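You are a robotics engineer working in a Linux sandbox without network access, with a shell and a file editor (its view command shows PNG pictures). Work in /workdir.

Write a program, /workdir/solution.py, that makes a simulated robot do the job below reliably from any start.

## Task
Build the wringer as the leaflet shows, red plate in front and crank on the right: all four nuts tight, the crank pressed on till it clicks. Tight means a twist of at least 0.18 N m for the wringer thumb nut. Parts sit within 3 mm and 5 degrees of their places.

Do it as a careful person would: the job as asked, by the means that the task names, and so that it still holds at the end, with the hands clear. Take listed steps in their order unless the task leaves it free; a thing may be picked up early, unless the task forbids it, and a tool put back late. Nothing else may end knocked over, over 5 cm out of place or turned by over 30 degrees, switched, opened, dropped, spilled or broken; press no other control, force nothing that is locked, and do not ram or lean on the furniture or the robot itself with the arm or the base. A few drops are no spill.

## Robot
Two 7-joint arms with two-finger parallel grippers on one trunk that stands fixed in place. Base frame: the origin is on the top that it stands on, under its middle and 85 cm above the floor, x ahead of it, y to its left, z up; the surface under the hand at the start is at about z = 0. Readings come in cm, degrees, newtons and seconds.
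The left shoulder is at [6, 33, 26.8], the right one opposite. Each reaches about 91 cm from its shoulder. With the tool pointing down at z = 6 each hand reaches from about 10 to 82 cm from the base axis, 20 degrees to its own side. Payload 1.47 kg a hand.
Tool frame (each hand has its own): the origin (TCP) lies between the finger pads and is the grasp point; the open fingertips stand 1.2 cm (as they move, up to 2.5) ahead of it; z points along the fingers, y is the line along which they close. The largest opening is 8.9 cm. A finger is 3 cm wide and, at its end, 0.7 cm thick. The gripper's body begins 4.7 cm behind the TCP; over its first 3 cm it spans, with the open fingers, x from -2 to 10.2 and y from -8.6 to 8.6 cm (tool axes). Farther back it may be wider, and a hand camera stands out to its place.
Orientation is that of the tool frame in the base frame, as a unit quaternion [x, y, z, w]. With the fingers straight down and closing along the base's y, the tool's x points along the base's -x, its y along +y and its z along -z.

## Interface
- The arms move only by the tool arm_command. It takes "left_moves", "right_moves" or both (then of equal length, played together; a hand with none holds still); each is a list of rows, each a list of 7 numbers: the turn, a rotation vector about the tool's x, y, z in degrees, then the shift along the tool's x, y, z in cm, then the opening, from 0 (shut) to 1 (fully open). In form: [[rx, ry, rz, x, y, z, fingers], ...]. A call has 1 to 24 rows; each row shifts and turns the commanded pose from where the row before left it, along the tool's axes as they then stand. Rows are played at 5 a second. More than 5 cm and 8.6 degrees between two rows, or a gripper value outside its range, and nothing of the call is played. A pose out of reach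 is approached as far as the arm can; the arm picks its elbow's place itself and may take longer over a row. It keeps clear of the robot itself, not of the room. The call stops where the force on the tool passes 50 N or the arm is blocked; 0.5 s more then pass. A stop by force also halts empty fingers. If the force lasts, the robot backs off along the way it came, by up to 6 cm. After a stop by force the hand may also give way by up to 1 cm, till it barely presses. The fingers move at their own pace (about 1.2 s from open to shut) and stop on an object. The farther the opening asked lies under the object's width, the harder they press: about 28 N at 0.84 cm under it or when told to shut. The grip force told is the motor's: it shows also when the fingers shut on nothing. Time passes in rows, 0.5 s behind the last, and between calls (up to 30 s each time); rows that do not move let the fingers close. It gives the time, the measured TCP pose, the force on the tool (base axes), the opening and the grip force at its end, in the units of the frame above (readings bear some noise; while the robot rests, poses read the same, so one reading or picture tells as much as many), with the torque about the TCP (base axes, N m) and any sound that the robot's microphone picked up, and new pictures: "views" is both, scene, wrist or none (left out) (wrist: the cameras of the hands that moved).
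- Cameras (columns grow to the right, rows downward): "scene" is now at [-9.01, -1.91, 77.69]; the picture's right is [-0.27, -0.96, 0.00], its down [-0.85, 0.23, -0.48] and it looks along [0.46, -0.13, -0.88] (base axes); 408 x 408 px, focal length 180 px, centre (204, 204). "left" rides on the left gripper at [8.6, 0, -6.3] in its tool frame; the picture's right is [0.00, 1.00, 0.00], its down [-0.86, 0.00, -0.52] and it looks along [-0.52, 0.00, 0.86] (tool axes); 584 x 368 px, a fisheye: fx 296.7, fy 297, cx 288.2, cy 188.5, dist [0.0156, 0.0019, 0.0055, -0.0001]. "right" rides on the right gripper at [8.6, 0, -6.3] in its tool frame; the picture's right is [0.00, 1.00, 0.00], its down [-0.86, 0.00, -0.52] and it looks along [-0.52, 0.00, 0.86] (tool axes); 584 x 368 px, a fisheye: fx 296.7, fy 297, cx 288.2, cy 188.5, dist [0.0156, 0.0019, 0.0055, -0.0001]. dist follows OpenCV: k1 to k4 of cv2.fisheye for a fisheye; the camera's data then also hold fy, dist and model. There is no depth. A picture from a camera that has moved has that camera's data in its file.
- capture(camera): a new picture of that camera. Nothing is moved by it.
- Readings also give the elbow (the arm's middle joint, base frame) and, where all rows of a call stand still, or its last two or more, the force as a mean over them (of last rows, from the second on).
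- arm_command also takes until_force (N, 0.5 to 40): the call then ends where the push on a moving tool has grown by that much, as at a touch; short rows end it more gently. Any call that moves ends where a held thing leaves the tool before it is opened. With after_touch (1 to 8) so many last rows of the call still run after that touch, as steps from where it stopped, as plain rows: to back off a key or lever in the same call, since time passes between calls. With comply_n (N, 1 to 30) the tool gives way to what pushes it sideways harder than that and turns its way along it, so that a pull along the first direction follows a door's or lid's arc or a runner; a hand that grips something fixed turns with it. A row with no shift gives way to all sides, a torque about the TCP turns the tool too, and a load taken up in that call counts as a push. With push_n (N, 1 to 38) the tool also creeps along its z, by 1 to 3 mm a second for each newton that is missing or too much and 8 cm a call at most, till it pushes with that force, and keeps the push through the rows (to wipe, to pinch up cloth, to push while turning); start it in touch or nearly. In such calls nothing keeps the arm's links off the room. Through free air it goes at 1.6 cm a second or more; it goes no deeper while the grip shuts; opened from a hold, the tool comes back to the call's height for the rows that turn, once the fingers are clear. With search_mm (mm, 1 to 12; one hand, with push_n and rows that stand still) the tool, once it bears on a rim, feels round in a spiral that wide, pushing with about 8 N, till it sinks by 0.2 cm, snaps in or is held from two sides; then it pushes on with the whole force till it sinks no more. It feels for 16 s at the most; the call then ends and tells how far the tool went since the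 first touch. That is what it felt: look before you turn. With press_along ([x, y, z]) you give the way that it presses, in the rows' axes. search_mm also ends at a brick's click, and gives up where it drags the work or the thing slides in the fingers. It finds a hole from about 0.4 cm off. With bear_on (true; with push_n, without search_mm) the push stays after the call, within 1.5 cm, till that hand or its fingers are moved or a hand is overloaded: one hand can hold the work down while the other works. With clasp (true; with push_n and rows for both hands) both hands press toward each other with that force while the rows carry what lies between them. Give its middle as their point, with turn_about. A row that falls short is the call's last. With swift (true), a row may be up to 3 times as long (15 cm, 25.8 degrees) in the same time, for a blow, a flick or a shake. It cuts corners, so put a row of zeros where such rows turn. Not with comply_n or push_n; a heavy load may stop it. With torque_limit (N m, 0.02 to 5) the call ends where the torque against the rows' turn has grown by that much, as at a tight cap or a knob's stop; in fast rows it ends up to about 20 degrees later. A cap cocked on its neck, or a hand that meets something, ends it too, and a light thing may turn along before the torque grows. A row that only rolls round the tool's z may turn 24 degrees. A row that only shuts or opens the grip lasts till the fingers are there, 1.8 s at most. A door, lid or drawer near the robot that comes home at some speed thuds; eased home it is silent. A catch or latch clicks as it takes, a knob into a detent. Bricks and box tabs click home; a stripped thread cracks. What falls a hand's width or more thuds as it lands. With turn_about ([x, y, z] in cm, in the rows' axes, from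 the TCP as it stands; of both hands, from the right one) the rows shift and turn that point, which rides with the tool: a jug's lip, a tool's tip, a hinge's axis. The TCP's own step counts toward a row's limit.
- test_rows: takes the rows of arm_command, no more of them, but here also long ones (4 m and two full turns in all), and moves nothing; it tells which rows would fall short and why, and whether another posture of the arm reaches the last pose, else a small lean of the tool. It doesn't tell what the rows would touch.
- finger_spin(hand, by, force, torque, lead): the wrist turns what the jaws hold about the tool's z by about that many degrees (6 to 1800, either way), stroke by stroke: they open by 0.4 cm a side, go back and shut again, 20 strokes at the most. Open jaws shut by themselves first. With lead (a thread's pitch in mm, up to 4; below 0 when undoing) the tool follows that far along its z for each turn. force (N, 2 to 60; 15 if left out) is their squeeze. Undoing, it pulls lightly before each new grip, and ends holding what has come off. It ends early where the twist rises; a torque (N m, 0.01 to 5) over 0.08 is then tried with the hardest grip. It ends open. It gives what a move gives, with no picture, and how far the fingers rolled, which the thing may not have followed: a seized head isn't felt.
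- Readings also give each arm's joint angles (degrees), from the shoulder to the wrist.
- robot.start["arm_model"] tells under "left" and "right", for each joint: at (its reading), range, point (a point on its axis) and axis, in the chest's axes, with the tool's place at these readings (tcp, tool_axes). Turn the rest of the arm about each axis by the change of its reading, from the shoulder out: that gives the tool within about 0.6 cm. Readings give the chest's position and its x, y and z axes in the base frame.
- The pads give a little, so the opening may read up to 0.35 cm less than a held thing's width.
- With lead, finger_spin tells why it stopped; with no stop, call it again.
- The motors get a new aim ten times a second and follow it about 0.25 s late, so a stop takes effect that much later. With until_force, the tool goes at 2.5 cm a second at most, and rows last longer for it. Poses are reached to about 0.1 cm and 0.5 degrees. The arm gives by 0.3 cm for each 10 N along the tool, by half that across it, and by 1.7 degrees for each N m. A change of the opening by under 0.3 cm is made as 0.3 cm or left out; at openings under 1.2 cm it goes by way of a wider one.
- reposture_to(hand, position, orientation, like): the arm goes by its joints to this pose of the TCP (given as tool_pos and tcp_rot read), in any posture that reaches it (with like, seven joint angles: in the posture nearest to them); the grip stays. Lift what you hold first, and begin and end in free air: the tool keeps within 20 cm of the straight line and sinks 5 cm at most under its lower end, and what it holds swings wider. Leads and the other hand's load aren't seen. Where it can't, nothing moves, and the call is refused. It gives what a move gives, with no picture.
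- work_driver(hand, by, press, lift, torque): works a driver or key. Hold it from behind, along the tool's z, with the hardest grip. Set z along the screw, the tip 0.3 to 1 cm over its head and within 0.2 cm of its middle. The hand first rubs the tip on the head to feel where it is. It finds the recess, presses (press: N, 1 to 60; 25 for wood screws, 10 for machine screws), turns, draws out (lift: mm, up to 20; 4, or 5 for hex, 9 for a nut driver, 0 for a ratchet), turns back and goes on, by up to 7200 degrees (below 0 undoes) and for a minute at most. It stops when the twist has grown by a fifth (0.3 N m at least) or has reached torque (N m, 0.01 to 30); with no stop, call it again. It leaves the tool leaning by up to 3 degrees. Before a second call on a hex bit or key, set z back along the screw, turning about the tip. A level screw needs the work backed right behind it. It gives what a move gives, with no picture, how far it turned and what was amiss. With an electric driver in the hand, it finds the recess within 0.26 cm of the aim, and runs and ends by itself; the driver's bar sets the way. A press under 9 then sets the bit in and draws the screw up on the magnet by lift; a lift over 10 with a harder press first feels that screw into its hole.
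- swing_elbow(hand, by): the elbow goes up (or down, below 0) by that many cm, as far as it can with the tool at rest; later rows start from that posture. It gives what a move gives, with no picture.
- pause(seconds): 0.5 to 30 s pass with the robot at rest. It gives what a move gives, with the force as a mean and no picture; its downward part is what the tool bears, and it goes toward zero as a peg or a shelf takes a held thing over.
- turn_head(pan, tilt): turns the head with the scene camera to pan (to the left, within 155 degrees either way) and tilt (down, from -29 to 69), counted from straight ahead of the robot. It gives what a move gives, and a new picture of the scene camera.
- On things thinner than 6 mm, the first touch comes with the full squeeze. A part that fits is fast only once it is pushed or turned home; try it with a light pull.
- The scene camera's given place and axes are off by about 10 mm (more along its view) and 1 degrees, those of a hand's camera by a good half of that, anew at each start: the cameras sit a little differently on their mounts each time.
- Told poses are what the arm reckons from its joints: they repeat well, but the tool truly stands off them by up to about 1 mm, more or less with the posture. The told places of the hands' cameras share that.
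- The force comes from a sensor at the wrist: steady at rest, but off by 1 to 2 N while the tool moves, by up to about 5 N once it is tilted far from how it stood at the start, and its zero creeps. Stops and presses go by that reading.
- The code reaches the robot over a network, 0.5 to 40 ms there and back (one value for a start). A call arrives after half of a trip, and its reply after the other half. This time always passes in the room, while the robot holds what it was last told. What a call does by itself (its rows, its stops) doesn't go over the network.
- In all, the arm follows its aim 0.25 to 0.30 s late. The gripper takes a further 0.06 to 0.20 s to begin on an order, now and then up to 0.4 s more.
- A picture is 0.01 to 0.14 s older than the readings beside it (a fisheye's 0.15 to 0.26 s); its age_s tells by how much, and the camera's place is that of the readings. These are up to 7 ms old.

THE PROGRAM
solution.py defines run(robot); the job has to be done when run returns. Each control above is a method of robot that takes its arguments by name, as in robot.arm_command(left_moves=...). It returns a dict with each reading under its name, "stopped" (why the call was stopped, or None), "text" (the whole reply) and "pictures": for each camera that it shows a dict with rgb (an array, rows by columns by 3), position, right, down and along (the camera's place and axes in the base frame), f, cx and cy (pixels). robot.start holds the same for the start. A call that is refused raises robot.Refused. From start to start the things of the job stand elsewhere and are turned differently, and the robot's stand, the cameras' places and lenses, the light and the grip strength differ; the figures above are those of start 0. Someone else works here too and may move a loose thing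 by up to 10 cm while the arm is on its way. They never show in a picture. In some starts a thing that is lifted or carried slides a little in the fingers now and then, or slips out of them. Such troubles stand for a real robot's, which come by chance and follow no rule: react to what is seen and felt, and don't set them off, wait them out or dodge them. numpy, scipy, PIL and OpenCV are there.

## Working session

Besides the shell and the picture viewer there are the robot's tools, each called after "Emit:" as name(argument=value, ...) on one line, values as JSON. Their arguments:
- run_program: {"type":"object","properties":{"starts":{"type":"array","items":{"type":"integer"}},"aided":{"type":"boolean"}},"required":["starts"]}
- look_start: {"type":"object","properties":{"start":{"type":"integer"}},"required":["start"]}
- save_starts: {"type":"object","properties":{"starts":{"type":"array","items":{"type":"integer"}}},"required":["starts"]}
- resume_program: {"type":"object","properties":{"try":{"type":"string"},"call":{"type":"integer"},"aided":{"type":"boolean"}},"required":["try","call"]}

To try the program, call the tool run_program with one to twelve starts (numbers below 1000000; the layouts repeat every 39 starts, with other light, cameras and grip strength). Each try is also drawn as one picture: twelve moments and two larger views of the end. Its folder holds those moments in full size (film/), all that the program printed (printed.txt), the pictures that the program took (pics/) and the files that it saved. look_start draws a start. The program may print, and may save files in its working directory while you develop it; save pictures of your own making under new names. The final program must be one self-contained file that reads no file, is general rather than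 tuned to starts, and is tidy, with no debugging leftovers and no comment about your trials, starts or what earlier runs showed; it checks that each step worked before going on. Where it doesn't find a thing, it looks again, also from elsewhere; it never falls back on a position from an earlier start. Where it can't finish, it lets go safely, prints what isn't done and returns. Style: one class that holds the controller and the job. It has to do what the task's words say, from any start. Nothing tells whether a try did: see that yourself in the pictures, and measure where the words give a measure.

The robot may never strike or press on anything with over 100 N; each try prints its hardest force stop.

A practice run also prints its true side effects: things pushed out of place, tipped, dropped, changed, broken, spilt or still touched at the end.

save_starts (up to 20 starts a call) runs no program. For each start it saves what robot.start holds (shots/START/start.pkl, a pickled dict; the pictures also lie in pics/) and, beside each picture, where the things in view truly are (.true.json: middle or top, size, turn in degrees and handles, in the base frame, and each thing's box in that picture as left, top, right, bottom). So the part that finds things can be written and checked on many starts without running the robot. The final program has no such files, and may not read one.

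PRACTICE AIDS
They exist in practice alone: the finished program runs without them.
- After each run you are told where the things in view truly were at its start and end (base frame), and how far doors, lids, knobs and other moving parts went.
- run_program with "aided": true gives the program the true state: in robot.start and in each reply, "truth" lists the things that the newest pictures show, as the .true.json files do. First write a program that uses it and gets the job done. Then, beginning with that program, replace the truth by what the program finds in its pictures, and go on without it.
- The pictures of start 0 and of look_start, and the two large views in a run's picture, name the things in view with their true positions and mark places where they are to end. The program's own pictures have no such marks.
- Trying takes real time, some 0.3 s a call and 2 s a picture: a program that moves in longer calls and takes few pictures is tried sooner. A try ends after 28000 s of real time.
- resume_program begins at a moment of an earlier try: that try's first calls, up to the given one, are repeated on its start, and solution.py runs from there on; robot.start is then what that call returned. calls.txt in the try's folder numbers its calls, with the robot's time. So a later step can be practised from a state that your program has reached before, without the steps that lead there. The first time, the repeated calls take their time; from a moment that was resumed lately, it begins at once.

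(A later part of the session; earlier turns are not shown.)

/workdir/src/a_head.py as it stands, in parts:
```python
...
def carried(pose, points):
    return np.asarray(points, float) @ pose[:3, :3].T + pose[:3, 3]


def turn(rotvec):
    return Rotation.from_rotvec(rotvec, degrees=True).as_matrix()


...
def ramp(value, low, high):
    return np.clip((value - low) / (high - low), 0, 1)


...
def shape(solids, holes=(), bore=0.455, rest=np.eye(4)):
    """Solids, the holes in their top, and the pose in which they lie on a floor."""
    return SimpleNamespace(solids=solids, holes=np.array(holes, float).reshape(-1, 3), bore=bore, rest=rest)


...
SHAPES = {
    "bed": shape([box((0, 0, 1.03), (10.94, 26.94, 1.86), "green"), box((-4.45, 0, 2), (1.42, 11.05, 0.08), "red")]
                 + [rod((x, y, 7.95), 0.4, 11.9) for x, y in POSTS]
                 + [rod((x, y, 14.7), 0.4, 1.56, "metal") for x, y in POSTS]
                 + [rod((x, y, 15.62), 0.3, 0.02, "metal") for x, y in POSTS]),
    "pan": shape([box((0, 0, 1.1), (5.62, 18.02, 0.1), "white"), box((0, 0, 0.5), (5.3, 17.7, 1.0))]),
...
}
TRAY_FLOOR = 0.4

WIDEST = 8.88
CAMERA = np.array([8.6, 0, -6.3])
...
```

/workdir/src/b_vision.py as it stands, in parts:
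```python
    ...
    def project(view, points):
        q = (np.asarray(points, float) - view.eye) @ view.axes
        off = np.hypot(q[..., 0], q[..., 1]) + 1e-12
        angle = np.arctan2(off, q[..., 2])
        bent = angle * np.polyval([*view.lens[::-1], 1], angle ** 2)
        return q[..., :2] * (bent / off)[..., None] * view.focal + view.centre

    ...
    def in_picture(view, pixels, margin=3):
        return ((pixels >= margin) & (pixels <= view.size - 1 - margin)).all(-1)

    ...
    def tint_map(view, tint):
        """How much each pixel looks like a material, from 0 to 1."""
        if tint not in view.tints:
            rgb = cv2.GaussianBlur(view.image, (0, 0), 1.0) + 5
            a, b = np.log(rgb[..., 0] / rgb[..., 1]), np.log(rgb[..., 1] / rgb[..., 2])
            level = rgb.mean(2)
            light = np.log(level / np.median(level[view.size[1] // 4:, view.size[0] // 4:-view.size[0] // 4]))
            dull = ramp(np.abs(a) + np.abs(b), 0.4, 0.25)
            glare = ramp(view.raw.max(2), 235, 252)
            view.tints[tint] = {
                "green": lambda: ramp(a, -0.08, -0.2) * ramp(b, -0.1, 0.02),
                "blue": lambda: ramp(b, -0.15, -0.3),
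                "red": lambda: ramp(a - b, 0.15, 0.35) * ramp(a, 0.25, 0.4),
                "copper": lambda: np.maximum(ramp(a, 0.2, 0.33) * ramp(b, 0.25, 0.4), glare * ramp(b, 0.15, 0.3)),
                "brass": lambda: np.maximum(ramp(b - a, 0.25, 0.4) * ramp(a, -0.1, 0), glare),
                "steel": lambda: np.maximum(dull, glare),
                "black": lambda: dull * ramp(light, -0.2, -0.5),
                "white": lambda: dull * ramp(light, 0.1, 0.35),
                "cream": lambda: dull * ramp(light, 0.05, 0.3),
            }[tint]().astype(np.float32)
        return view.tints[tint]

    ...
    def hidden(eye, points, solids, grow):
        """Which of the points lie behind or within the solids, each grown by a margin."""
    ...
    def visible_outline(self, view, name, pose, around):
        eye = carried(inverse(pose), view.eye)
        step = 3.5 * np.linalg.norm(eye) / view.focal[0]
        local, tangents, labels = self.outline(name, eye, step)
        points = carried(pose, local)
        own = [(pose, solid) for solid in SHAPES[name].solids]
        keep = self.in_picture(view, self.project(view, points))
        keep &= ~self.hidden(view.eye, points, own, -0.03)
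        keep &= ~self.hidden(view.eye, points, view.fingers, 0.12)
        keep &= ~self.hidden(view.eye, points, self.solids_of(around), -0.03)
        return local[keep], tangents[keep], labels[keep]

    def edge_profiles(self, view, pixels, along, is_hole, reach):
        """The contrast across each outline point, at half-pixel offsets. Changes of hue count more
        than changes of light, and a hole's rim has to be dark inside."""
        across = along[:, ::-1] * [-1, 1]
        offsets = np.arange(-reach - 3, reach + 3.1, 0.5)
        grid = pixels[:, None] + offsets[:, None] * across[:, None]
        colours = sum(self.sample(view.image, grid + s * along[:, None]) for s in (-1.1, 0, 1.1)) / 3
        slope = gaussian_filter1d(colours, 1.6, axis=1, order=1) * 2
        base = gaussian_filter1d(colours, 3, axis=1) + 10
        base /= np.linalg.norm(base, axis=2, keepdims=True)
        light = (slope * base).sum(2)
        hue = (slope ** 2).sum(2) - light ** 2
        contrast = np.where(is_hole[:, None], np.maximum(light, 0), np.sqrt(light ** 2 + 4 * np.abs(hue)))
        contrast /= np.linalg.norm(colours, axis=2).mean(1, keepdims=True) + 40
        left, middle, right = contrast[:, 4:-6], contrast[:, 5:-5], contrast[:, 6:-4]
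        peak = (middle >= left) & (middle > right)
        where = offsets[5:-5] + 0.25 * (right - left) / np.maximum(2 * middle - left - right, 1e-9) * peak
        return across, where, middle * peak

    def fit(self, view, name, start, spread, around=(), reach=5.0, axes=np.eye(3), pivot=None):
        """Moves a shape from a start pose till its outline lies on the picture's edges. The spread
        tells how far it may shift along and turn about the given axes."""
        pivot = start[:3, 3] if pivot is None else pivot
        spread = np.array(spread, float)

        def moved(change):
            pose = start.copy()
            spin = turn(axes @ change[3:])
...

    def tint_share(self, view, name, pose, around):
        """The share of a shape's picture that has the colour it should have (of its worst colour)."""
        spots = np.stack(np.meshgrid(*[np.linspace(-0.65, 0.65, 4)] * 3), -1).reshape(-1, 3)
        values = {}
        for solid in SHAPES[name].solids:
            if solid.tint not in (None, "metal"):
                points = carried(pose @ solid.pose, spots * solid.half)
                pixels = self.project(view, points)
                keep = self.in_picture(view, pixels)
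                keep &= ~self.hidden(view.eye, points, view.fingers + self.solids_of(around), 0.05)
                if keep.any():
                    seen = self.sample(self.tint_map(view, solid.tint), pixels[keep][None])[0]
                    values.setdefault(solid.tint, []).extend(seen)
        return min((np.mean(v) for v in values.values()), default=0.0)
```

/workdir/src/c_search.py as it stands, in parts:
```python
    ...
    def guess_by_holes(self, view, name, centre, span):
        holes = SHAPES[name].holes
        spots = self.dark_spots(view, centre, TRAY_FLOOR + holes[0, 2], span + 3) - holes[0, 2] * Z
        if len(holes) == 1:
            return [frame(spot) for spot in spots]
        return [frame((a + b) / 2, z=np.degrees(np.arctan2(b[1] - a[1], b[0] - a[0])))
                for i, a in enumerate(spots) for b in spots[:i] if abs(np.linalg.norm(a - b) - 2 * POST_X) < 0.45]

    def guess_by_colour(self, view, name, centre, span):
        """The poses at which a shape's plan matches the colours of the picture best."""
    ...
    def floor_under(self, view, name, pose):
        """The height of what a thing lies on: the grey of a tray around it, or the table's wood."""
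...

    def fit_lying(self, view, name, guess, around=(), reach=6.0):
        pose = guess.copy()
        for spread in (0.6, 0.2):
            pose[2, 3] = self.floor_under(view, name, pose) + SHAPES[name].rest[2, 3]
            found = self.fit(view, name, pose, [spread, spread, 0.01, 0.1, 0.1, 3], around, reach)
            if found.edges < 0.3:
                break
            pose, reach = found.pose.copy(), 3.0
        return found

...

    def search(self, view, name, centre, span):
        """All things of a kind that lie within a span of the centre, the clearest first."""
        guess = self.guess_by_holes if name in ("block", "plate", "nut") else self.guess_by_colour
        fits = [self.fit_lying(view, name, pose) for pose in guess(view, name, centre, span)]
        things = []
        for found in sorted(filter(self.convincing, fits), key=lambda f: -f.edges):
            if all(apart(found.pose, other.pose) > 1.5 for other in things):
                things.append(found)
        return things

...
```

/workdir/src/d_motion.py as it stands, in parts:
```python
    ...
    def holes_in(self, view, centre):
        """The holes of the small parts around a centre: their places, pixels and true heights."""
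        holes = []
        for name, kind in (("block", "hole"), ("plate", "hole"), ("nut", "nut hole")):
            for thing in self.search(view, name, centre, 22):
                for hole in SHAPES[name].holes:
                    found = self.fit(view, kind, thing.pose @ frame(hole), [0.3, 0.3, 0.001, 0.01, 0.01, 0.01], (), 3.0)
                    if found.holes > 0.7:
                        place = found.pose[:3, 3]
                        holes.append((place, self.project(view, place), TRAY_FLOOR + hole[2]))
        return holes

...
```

View /workdir/v/a.png

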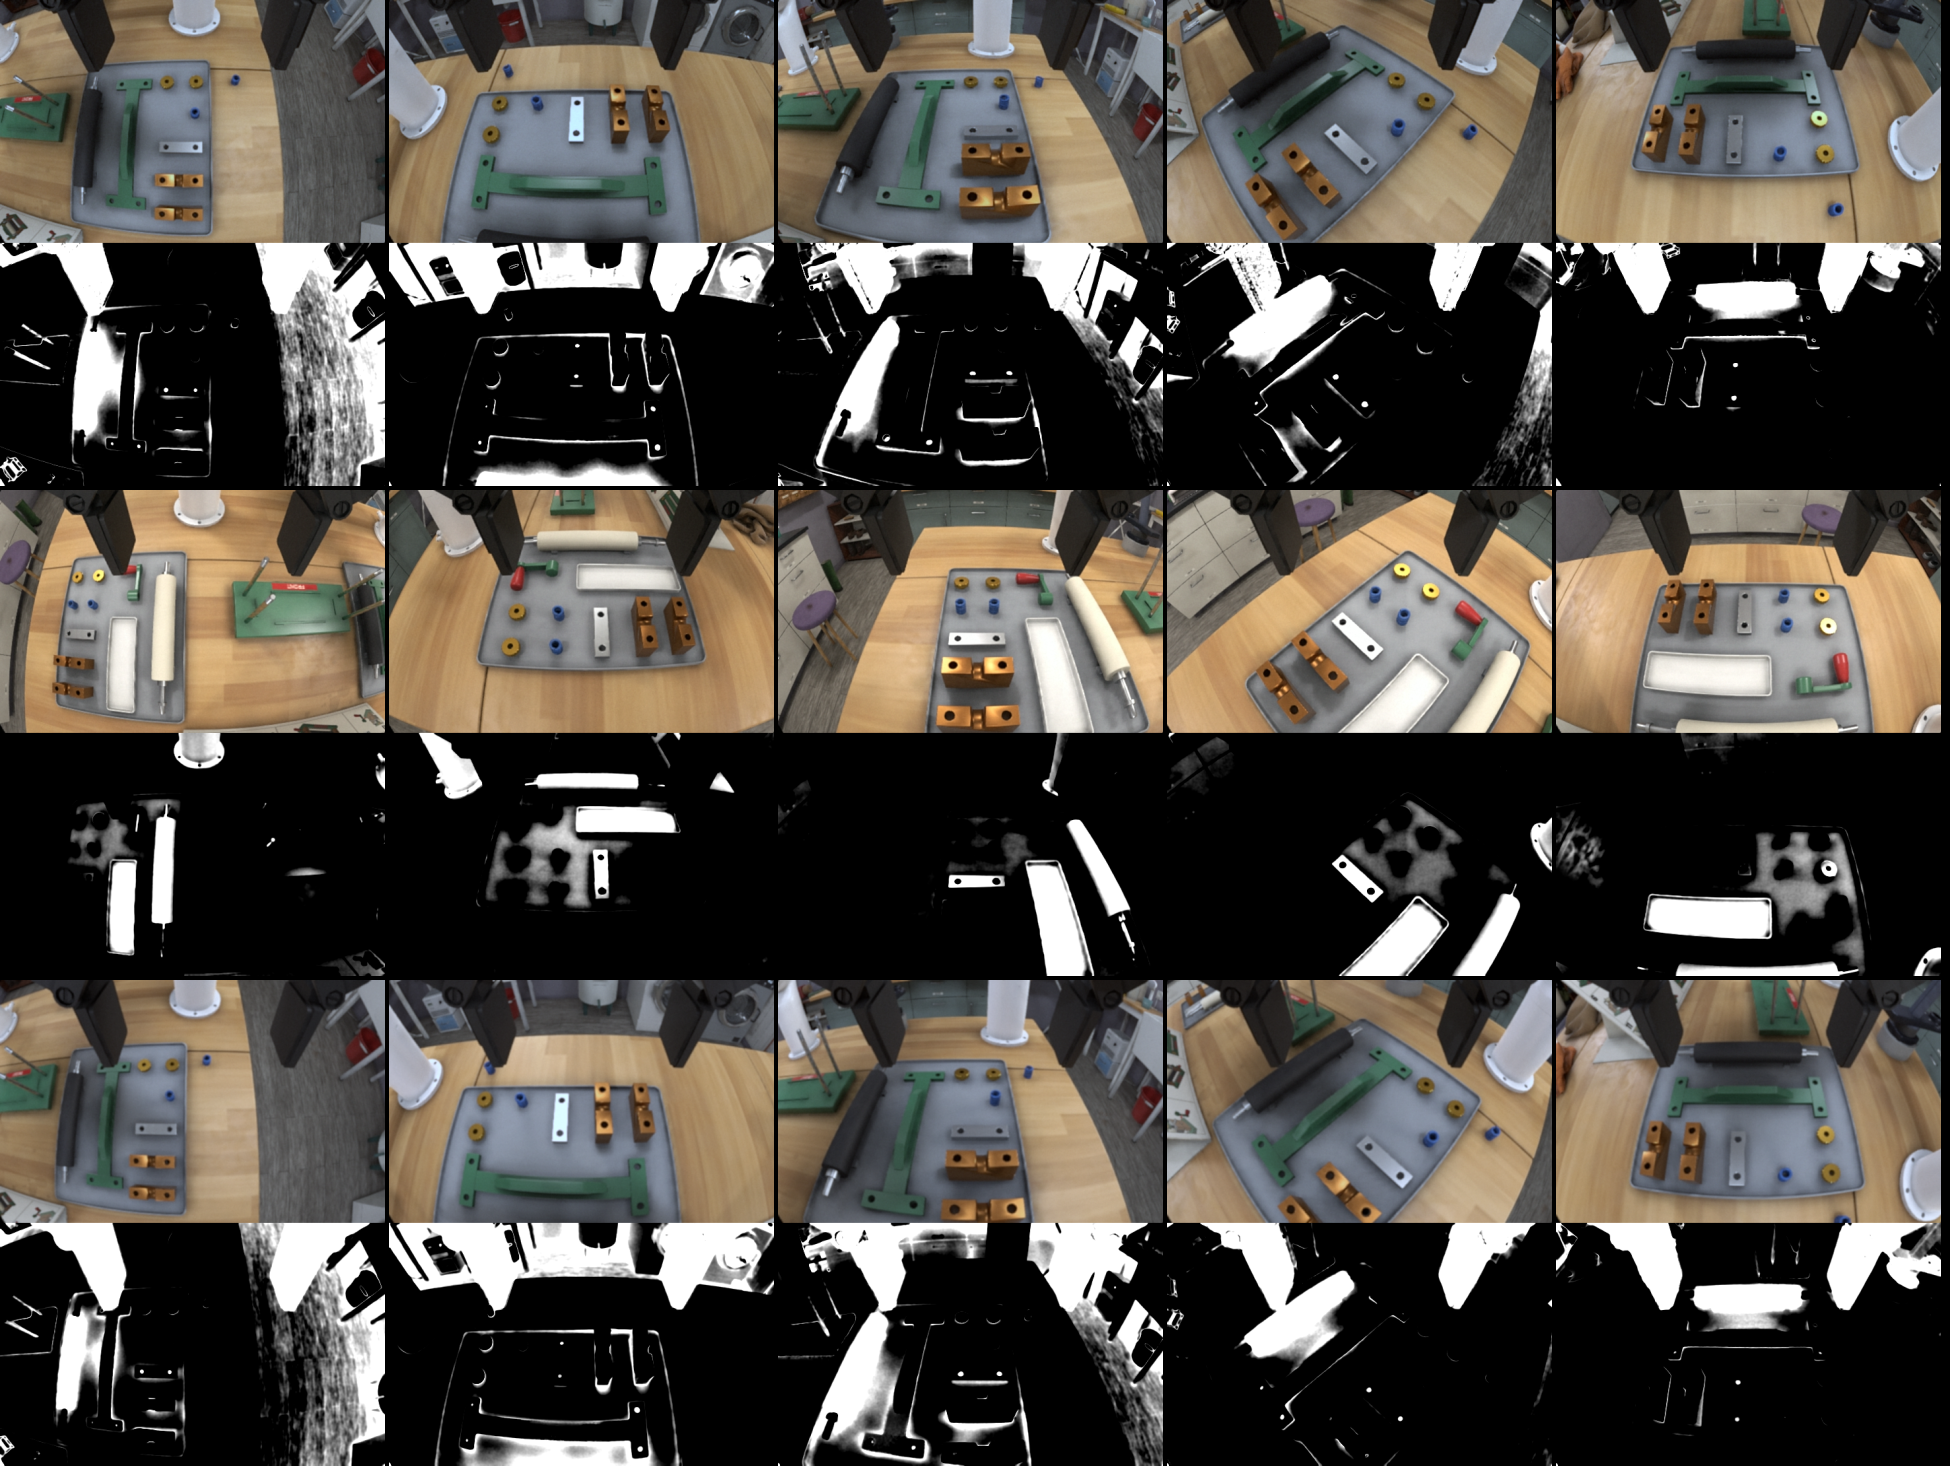

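```bash
cd /workdir && python - <<'EOF'
s=open('src/b_vision.py').read()
a=s.index('    def fit(self'); b=s.index('    def tint_share')
s=s[:a]+'''    def fit(self, view, name, start, spread, around=(), axes=np.eye(3), pivot=None):
        """Moves a shape from a start pose till its outline lies on the picture's edges. The spread
        tells how far it may shift along and turn about the given axes."""
        pivot = start[:3, 3] if pivot is None else pivot
        spread = np.array(spread, float)

        def moved(change):
            pose = start.copy()
            spin = turn(axes @ change[3:])
            pose[:3, :3] = spin @ start[:3, :3]
            pose[:3, 3] = pivot + spin @ (start[:3, 3] - pivot) + axes @ change[:3]
            return pose

        change = np.zeros(6)
        found = SimpleNamespace(name=name, pose=start, change=change, edges=0.0, holes=0.0, tint=0.0, seen=0.0)
        for scatter in (1.0, 0.5, 0, 0):
            pose = moved(change)
            local, tangents, labels, share = self.visible_outline(view, name, pose, around)
            if len(local) < 8:
                return found
            pixels = self.project(view, carried(pose, local))
            along = self.project(view, carried(pose, local + 0.01 * tangents)) - pixels
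            along /= np.linalg.norm(along, axis=1, keepdims=True) + 1e-12
            across = along[:, ::-1] * [-1, 1]
            slopes = np.stack([((self.project(view, carried(moved(change + 0.01 * e), local)) - pixels)
                                * across).sum(1) / 0.01 for e in np.eye(6)], 1)
            trials = SCATTER[:1 + int(scatter * 2999)] * spread * scatter
            offsets = trials @ slopes.T
            reach = min(np.ceil(np.percentile(np.abs(offsets), 98)), 25) + 3
            where, strength = self.edge_profiles(view, pixels, along, labels < 0, reach)
            rows, worth = np.arange(len(local)), np.where(labels < 0, 4, 1)
            support = gaussian_filter1d(np.sqrt(ramp(strength, 0.012, 0.15)), 2.5, axis=1, mode="constant") * 6
            columns = np.clip(np.round(2 * offsets).astype(int) + where.shape[1] // 2, 0, where.shape[1] - 1)
            step = trials[(support[rows, columns] @ worth - (((change + trials) / spread) ** 2).sum(1)).argmax()]
            for trust in (1.6, 1.1, 0.8, 0.6, 0.6):
                miss = where - (slopes @ step)[:, None]
                best = (np.sqrt(strength) * np.exp(-0.25 * (miss / trust) ** 2)).argmax(1)
                miss, sharp = miss[rows, best], strength[rows, best]
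                weight = ramp(sharp, 0.01, 0.06) * worth / (1 + (miss / trust) ** 2) ** 2
                normal = slopes.T @ (slopes * weight[:, None]) + np.diag(spread ** -2)
                step = step + np.linalg.solve(normal, slopes.T @ (weight * miss) - (change + step) / spread ** 2)
            change = change + step
        met = (np.abs(miss) < 1.2) * ramp(sharp, 0.012, 0.03)
        groups = 2 * labels + (np.abs(tangents[:, 1]) > 0.9)
        found.pose, found.change, found.seen = moved(change), change, share
        found.edges = np.average(met, weights=(groups[:, None] == groups).sum(1) ** -0.6)
        found.holes = met[labels < 0].mean() if (labels < 0).any() else 0.0
        found.tint = self.tint_share(view, name, found.pose, around)
        found.debug = (pixels, across, miss + 0 * sharp, sharp, labels, local)
        return found

'''+s[b:]
s=s.replace('''        keep = self.in_picture(view, self.project(view, points))
        keep &= ~self.hidden(view.eye, points, own, -0.03)
''','''        facing = ~self.hidden(view.eye, points, own, -0.03)
        keep = facing & self.in_picture(view, self.project(view, points))
''').replace("return local[keep], tangents[keep], labels[keep]","return local[keep], tangents[keep], labels[keep], keep.sum() / max(1, facing.sum())")
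s=s.replace("return across, where, middle * peak","return where, middle * peak")
s=s.replace('"black": lambda: dull * ramp(light, -0.2, -0.5)','"black": lambda: dull * ramp(light, -0.15, -0.8)')
s=s.replace('"cream": lambda: dull * ramp(light, 0.05, 0.3)','"cream": lambda: dull * ramp(light, 0.1, 0.35)')
open('src/b_vision.py','w').write(s)
s=open('src/c_search.py').read()
a=s.index('    def fit_lying'); b=s.index('    def search(')
s=s[:a]+'''    def fit_lying(self, view, name, guess, spread, around=()):
        pose = guess.copy()
        for _ in range(2):
            pose[2, 3] = self.floor_under(view, name, pose) + SHAPES[name].rest[2, 3]
            found = self.fit(view, name, pose, [spread, spread, 0.01, 0.1, 0.1, 2], around)
            if found.edges < 0.3:
                break
            pose, spread = found.pose.copy(), 0.25
        return found

    @staticmethod
    def convincing(found, seen=0.7):
        holes = found.holes > 0.5 or found.name not in ("block", "plate", "nut")
        return found.seen >= seen and found.edges > 0.5 and found.tint > 0.35 and holes

'''+s[b:]
s=s.replace('''        guess = self.guess_by_holes if name in ("block", "plate", "nut") else self.guess_by_colour
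        fits = [self.fit_lying(view, name, pose) for pose in guess(view, name, centre, span)]
''','''        if name in ("block", "plate", "nut"):
            guesses, spread = self.guess_by_holes(view, name, centre, span), 0.15
        else:
            guesses, spread = self.guess_by_colour(view, name, centre, span), 0.3 if name == "spring" else 0.8
        fits = [self.fit_lying(view, name, pose, spread) for pose in guesses]
''')
open('src/c_search.py','w').write(s)
s=open('src/d_motion.py').read()
s=s.replace("[0.3, 0.3, 0.001, 0.01, 0.01, 0.01], (), 3.0)","[0.1, 0.1, 0.001, 0.01, 0.01, 0.01])")
open('src/d_motion.py','w').write(s)
s=open('src/a_head.py').read()
s=s.replace("TRAY_FLOOR = 0.4\n","TRAY_FLOOR = 0.4\nSCATTER = np.r_[np.zeros((1, 6)), np.random.default_rng(0).normal(size=(2999, 6))]\n")
open('src/a_head.py','w').write(s)
EOF
time (python t5.py 008_start2 008_start10 > /tmp/a.txt &  python t5.py 008_start21 008_start16 > /tmp/b.txt; wait); cat /tmp/a.txt /tmp/b.txt | cut -c1-700
```

```text
===== 008_start2 {'left': array([0.787, 0.991, 1.222], dtype=float32), 'right': array([0.924, 0.991, 1.085], dtype=float32)}
bed [31.99 -8.44 -0.  ] n5 sd[0.08 0.07 0.01] e0.74/0.90 t0.73
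pan [ 42.98 -42.72   0.4 ] n10 sd[0.12 0.1  0.  ] e0.94/1.00 t0.82 [ 36.38 -33.34   0.4 ] n5 sd[1.15 0.4  0.  ] e0.54/0.79 t0.40 [ 34.13 -33.33   0.4 ] n5 sd[0.86 0.41 0.  ] e0.53/0.66 t0.48 [ 36.89 -35.75   0.4 ] n3 sd[0.18 0.73 0.  ] e0.54/0.70 t0.65 (35,-36 n2 e0.67) (58,3 n1 e0.77) (23,27 n1 e0.74) (30,34 n1 e0.63) (32,-33 n1 e0.75) (40,-43 n1 e0.69) (36,-49 n1 e0.51) (57,-6 n1 e0.60) (44,-36 n1 e0.57) (57,-5 n1 e0.79) (57,-18 n1 e0.62) (51,-39 n1 e0.55)
block [43.55 30.79  0.4 ] n9 sd[0.03 0.02 0.  ] e0.84/1.00 t0.73 [ 43.47 -52.7    0.4 ] n9 sd[0.03 0.07 0.  ] e0.89/1.00 t0.84 [49.03 30.82  0.4 ] n8 sd[0.06 0.02 0.  ] e0.90/1.00 t0.74 [ 48.97 -52.7    0.4 ] n8 sd[0.03 0.05 0.  ] e0.93/1.00 t0.88 [ 46.22 -55.29   0.4 ] n6 sd[0.44 1.15 0.  ] e0.50/0.71 t0.50 [46.35 28.18  0.4 ] n4 sd[0.15 0.05 0.  ] e0.51/0.58 t0.35 [46.4  33.46  0.4 ] n4 sd[0.04 0.06 0.  ] e0.52/0.56 t0.40 [ 46.25 -50.05   0.4 ] n4 sd[0.12 0.07 0.  ] e0.52/0.74 t0.50 (42,-52 n1 e0.54) (46,-52 n1 e0.51)
black roller [36.65 12.56  2.51] n9 sd[0.45 1.39 0.  ] e0.55/0.95 t0.74 (43,10 n2 e0.69) (12,50 n1 e0.51) (16,-76 n1 e0.57) (27,-70 n1 e0.62) (41,-71 n1 e0.59) (37,-71 n1 e0.52) (15,-70 n1 e0.61) (38,10 n1 e0.68)
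cream roller [ 35.89 -34.48   2.51] n9 sd[0.14 0.16 0.  ] e0.73/0.90 t0.74
plate [37.77 30.76  0.4 ] n9 sd[0.02 0.02 0.  ] e0.89/0.99 t0.95 [ 37.67 -52.71   0.4 ] n9 sd[0.03 0.06 0.  ] e0.89/1.00 t1.00 [ 10.02 -30.64   0.  ] n6 sd[0.27 0.17 0.4 ] e0.53/0.65 t1.00 [  9.91 -35.24   0.  ] n5 sd[0.21 0.1  0.  ] e0.55/0.65 t0.98 [10.05 35.3   0.  ] n3 sd[0.02 0.02 0.  ] e0.51/0.61 t1.00 [  5.96 -28.35   0.  ] n3 sd[0.22 0.04 0.  ] e0.56/0.59 t1.00 (10,31 n2 e0.56) (40,29 n2 e0.53) (26,25 n2 e0.58) (31,-53 n2 e0.51) (40,-56 n2 e0.51) (47,16 n1 e0.50) (25,21 n1 e0.90) (33,-36 n1 e0.61) (40,-49 n1 e0.58) (6,-38 n1 e0.67) (27,-52 n1 e0.59) (47,-35 n1 e0.52)
spring [31.59 33.22  0.4 ] n9 sd[0.03 0.03 0.  ] e0.83/1.00 t0.94 [ 31.5  -50.01   0.4 ] n9 sd[0.07 0.06 0.  ] e0.78/0.99 t0.91 [ 31.51 -55.2    0.4 ] n9 sd[0.06 0.08 0.  ] e0.76/0.98 t0.97 [24.4  41.25 -0.  ] n7 sd[0.14 0.05 0.  ] e0.72/1.00 t0.88 (12,54 n1 e0.73)
bridge [36.62 20.75  0.4 ] n9 sd[0.04 0.06 0.02] e0.86/0.95 t0.88 (38,21 n1 e0.56)
nut [25.09 33.38  0.4 ] n9 sd[0.04 0.05 0.  ] e0.89/0.97 t0.89 [25.12 27.7   0.4 ] n9 sd[0.05 0.05 0.  ] e0.86/0.98 t0.90 [ 24.95 -55.41   0.4 ] n9 sd[0.06 0.06 0.  ] e0.95/1.00 t0.88 [ 24.95 -49.7    0.4 ] n9 sd[0.07 0.03 0.  ] e0.91/1.00 t0.86 (43,35 n1 e0.55) (49,35 n1 e0.51) (12,33 n1 e0.66) (38,33 n1 e0.53) (38,28 n1 e0.52)
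crank [ 29.67 -39.99   1.52] n10 sd[0.22 0.07 0.  ] e0.82/0.94 t0.74
===== 008_start10 {'left': array([0.873, 0.994, 1.132], dtype=float32), 'right': array([1.03, 1.  , 0.97], dtype=float32)}
bed [ 29.75 -13.28  -0.  ] n5 sd[0.08 0.04 0.01] e0.76/0.90 t0.80
pan [ 42.99 -47.74   0.4 ] n9 sd[0.02 0.04 0.  ] e0.93/1.00 t0.92 [ 36.55 -38.33   0.4 ] n6 sd[1.06 0.57 0.  ] e0.54/0.80 t0.72 [23.29 22.26  0.4 ] n3 sd[0.19 0.1  0.  ] e0.63/0.71 t0.63 [29.61 28.2   0.4 ] n3 sd[0.03 0.24 0.  ] e0.52/0.61 t0.58 [ 36.59 -53.91   0.4 ] n3 sd[0.67 0.02 0.  ] e0.53/0.55 t0.41 (57,-2 n2 e0.73) (57,-6 n1 e0.59) (34,-39 n1 e0.63) (64,-34 n1 e0.80) (37,-41 n1 e0.70) (23,13 n1 e0.53) (57,-10 n1 e0.70) (57,-23 n1 e0.60) (59,-16 n1 e0.58) (57,-16 n1 e0.56)
block [43.44 25.7   0.4 ] n9 sd[0.03 0.04 0.  ] e0.91/0.99 t0.82 [ 43.48 -57.73   0.4 ] n9 sd[0.03 0.03 0.  ] e0.90/1.00 t0.90 [ 48.97 -57.74   0.4 ] n9 sd[0.02 0.03 0.  ] e0.90/0.99 t0.83 [48.94 25.71  0.4 ] n6 sd[0.04 0.05 0.  ] e0.83/0.99 t0.83 [ 46.3  -55.11   0.4 ] n3 sd[0.03 0.01 0.  ] e0.53/0.73 t0.45 [ 46.26 -60.38   0.4 ] n3 sd[0.07 0.06 0.  ] e0.53/0.70 t0.38 (46,28 n2 e0.58) (46,23 n1 e0.61)
black roller [36.45  7.46  2.51] n7 sd[0.06 0.09 0.  ] e0.67/0.92 t0.80
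cream roller [ 35.91 -39.54   2.51] n6 sd[0.09 0.13 0.  ] e0.77/0.90 t0.68 (22,12 n1 e0.51)
plate [37.61 25.7   0.4 ] n9 sd[0.04 0.05 0.  ] e0.91/1.00 t1.00 [ 37.67 -57.73   0.4 ] n9 sd[0.04 0.03 0.  ] e0.87/0.99 t1.00 (10,-35 n2 e0.55) (40,24 n1 e0.54) (26,20 n1 e0.58) (25,16 n1 e0.98) (10,-31 n1 e0.53) (30,-58 n1 e0.52) (35,-55 n1 e0.50) (6,-29 n1 e0.56)
spring [31.4  28.19  0.4 ] n9 sd[0.04 0.08 0.  ] e0.71/0.96 t0.99 [ 31.5  -55.02   0.4 ] n9 sd[0.09 0.03 0.  ] e0.85/1.00 t0.96 [ 31.48 -60.21   0.4 ] n8 sd[0.08 0.03 0.  ] e0.82/0.99 t0.97 [23.67 35.32 -0.  ] n5 sd[0.16 0.13 0.  ] e0.75/0.91 t0.87
bridge [36.44 15.66  0.41] n10 sd[0.1  0.09 0.01] e0.80/0.94 t0.98
nut [24.86 22.66  0.4 ] n9 sd[0.04 0.08 0.  ] e0.81/0.96 t0.86 [24.86 28.39  0.4 ] n9 sd[0.04 0.07 0.  ] e0.85/0.93 t0.81 [ 24.95 -60.41   0.4 ] n9 sd[0.03 0.06 0.  ] e0.96/1.00 t0.84 [ 24.96 -54.71   0.4 ] n8 sd[0.04 0.05 0.  ] e0.96/1.00 t0.94 [ 9.6  37.46  0.4 ] n3 sd[0.31 0.31 0.  ] e0.51/0.56 t0.39 (43,30 n2 e0.62) (49,24 n1 e0.52) (38,28 n1 e0.59) (38,23 n1 e0.56) (38,-60 n1 e0.57)
crank [ 29.71 -45.02   1.52] n8 sd[0.07 0.06 0.  ] e0.80/0.94 t0.78
===== 008_start21 {'left': array([0.963, 0.993, 1.044], dtype=float32), 'right': array([0.997, 1.007, 0.997], dtype=float32)}
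bed [ 32.29 -13.07   0.  ] n5 sd[0.01 0.08 0.  ] e0.78/0.91 t0.79
pan [ 42.98 -47.68   0.4 ] n8 sd[0.04 0.07 0.  ] e0.94/1.00 t0.66 [ 36.72 -38.54   0.4 ] n4 sd[0.77 0.49 0.  ] e0.54/0.77 t0.37 [29.69 28.62  0.4 ] n3 sd[0.04 0.36 0.  ] e0.50/0.62 t0.61 (58,-2 n2 e0.69) (23,22 n2 e0.70) (34,-39 n2 e0.70) (40,-48 n2 e0.70) (57,-12 n2 e0.66) (50,17 n1 e0.56) (49,2 n1 e0.66) (36,26 n1 e0.57) (36,20 n1 e0.51) (36,28 n1 e0.64) (52,15 n1 e0.52) (36,-54 n1 e0.56) (32,-38 n1 e0.56) (37,-48 n1 e0.58) (37,-41 n1 e0.71) (57,-7 n1 e0.51) (23,13 n1 e0.51) (57,-23 n1 e0.58)
block [43.52 25.82  0.4 ] n9 sd[0.02 0.03 0.  ] e0.79/0.97 t0.72 [49.04 25.82  0.4 ] n9 sd[0.01 0.03 0.  ] e0.81/0.99 t0.77 [ 43.47 -57.67   0.4 ] n9 sd[0.03 0.05 0.  ] e0.91/1.00 t0.87 [ 48.97 -57.68   0.4 ] n8 sd[0.01 0.05 0.  ] e0.92/0.99 t0.91 [46.3  28.43  0.4 ] n3 sd[0.03 0.04 0.  ] e0.56/0.61 t0.40 [ 46.26 -55.03   0.4 ] n3 sd[0.03 0.02 0.  ] e0.59/0.72 t0.50 [ 46.21 -60.28   0.4 ] n3 sd[0.05 0.02 0.  ] e0.54/0.67 t0.50 (46,23 n1 e0.59)
black roller [36.57  7.6   2.51] n7 sd[0.07 0.12 0.  ] e0.71/0.88 t0.69
cream roller [ 35.91 -39.44   2.51] n6 sd[0.05 0.1  0.  ] e0.77/0.93 t0.59
plate [37.71 25.83  0.4 ] n9 sd[0.06 0.04 0.  ] e0.81/0.99 t1.00 [ 37.67 -57.66   0.4 ] n9 sd[0.05 0.06 0.  ] e0.87/1.00 t1.00 (31,25 n2 e0.52) (31,-58 n2 e0.64) (40,29 n1 e0.60) (10,36 n1 e0.51) (40,23 n1 e0.51) (10,-31 n1 e0.56) (28,-62 n1 e0.55) (27,-46 n1 e0.55) (6,-38 n1 e0.74) (10,-35 n1 e0.60)
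spring [31.49 23.11  0.4 ] n9 sd[0.06 0.04 0.  ] e0.77/1.00 t1.00 [31.49 28.31  0.4 ] n9 sd[0.05 0.03 0.  ] e0.77/0.98 t1.00 [ 31.5  -54.97   0.4 ] n9 sd[0.05 0.06 0.  ] e0.81/1.00 t0.95 [ 31.49 -60.15   0.4 ] n8 sd[0.05 0.05 0.  ] e0.84/0.99 t0.93
bridge [36.54 15.79  0.4 ] n10 sd[0.07 0.03 0.02] e0.79/0.93 t0.97
nut [24.96 22.8   0.4 ] n9 sd[0.03 0.03 0.  ] e0.82/1.00 t0.85 [24.95 28.53  0.4 ] n9 sd[0.04 0.03 0.  ] e0.88/0.98 t0.85 [ 24.95 -60.35   0.4 ] n9 sd[0.02 0.04 0.  ] e0.94/1.00 t0.90 [ 24.97 -54.65   0.4 ] n8 sd[0.04 0.05 0.  ] e0.96/1.00 t0.86 [ 37.86 -60.25   0.4 ] n3 sd[0.15 0.17 0.  ] e0.54/0.61 t0.58 (38,23 n1 e0.57) (38,28 n1 e0.53) (38,-55 n1 e0.70) (10,-38 n1 e0.65)
crank [ 29.68 -44.94   1.52] n7 sd[0.05 0.08 0.  ] e0.77/0.92 t0.77
===== 008_start16 {'left': array([0.929, 0.958, 1.113], dtype=float32), 'right': array([0.997, 0.987, 1.017], dtype=float32)}
bed [ 31.93 -13.51  -0.  ] n5 sd[0.15 0.09 0.  ] e0.84/0.91 t0.84
pan [ 43.   -47.71   0.4 ] n8 sd[0.2  0.04 0.  ] e0.94/1.00 t0.65 [23.29 21.93  0.4 ] n3 sd[0.32 0.05 0.  ] e0.59/0.76 t0.47 [29.6  28.16  0.4 ] n3 sd[0.05 0.23 0.  ] e0.52/0.62 t0.52 [ 36.41 -38.28   0.4 ] n3 sd[0.46 0.57 0.  ] e0.57/0.86 t0.39 [ 34.4  -38.29   0.4 ] n3 sd[0.44 0.56 0.  ] e0.65/0.70 t0.71 (57,-2 n2 e0.69) (57,-12 n2 e0.65) (23,15 n1 e0.56) (37,-38 n1 e0.66) (31,-38 n1 e0.58) (40,-48 n1 e0.69) (29,-39 n1 e0.56) (37,-41 n1 e0.70) (28,-41 n1 e0.62) (57,-8 n1 e0.52) (23,13 n1 e0.72) (57,-23 n1 e0.56)
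block [43.41 25.62  0.4 ] n9 sd[0.03 0.03 0.  ] e0.92/1.00 t0.73 [ 43.51 -57.72   0.4 ] n9 sd[0.03 0.02 0.  ] e0.82/1.00 t0.86 [ 49.01 -57.73   0.4 ] n8 sd[0.06 0.02 0.  ] e0.92/0.99 t0.92 [48.88 25.6   0.4 ] n7 sd[0.04 0.04 0.  ] e0.86/0.98 t0.76 [ 46.24 -60.32   0.4 ] n3 sd[0.1  0.09 0.  ] e0.53/0.72 t0.50 [ 46.3 -55.1   0.4] n3 sd[0.06 0.03 0.  ] e0.59/0.70 t0.50 (46,23 n2 e0.61) (46,28 n2 e0.60) (46,-58 n1 e0.52)
black roller [36.38  7.46  2.51] n9 sd[0.16 0.12 0.  ] e0.81/0.94 t0.70 (34,7 n1 e0.53) (38,-81 n1 e0.51) (45,-75 n1 e0.57) (40,-75 n1 e0.54)
cream roller [ 35.92 -39.5    2.51] n5 sd[0.37 0.24 0.  ] e0.81/0.91 t0.75 (24,21 n1 e0.56) (59,-4 n1 e0.51) (31,-39 n1 e0.50)
plate [37.62 25.63  0.4 ] n9 sd[0.04 0.03 0.  ] e0.86/1.00 t1.00 [ 37.7  -57.72   0.4 ] n9 sd[0.02 0.03 0.  ] e0.87/1.00 t1.00 (10,35 n2 e0.50) (10,-35 n2 e0.55) (40,24 n1 e0.51) (10,31 n1 e0.50) (26,20 n1 e0.65) (49,20 n1 e0.53) (25,16 n1 e0.97) (31,-59 n1 e0.59) (10,-31 n1 e0.52) (27,-57 n1 e0.51) (6,-28 n1 e0.58)
spring [31.46 22.96  0.4 ] n9 sd[0.05 0.05 0.  ] e0.77/1.00 t0.97 [ 31.51 -55.04   0.4 ] n9 sd[0.08 0.05 0.  ] e0.78/0.99 t0.93 [ 31.5  -60.22   0.4 ] n8 sd[0.07 0.06 0.  ] e0.75/1.00 t0.92 [24.29 35.55 -0.  ] n5 sd[0.06 0.08 0.  ] e0.82/0.99 t0.88
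bridge [36.38 15.65  0.4 ] n10 sd[0.16 0.09 0.01] e0.86/0.97 t0.89 (39,16 n1 e0.54)
nut [24.94 22.68  0.4 ] n9 sd[0.04 0.07 0.  ] e0.95/1.00 t0.92 [24.96 28.37  0.4 ] n9 sd[0.04 0.04 0.  ] e0.94/1.00 t0.88 [ 24.98 -60.44   0.4 ] n8 sd[0.04 0.07 0.  ] e0.92/1.00 t0.72 [ 24.99 -54.72   0.4 ] n7 sd[0.03 0.07 0.  ] e0.96/1.00 t0.91 [11.9 32.9  0. ] n6 sd[0.14 0.21 0.  ] e0.54/0.67 t0.35 [ 9.86 37.55  0.4 ] n5 sd[0.48 0.45 0.  ] e0.53/0.59 t0.45 (38,23 n1 e0.55) (38,28 n1 e0.55) (38,-60 n1 e0.56) (38,-55 n1 e0.54)
crank [ 29.69 -45.01   1.52] n7 sd[0.08 0.04 0.  ] e0.80/0.93 t0.77
real	5m5.230s
user	10m4.237s
sys	0m2.058s
```

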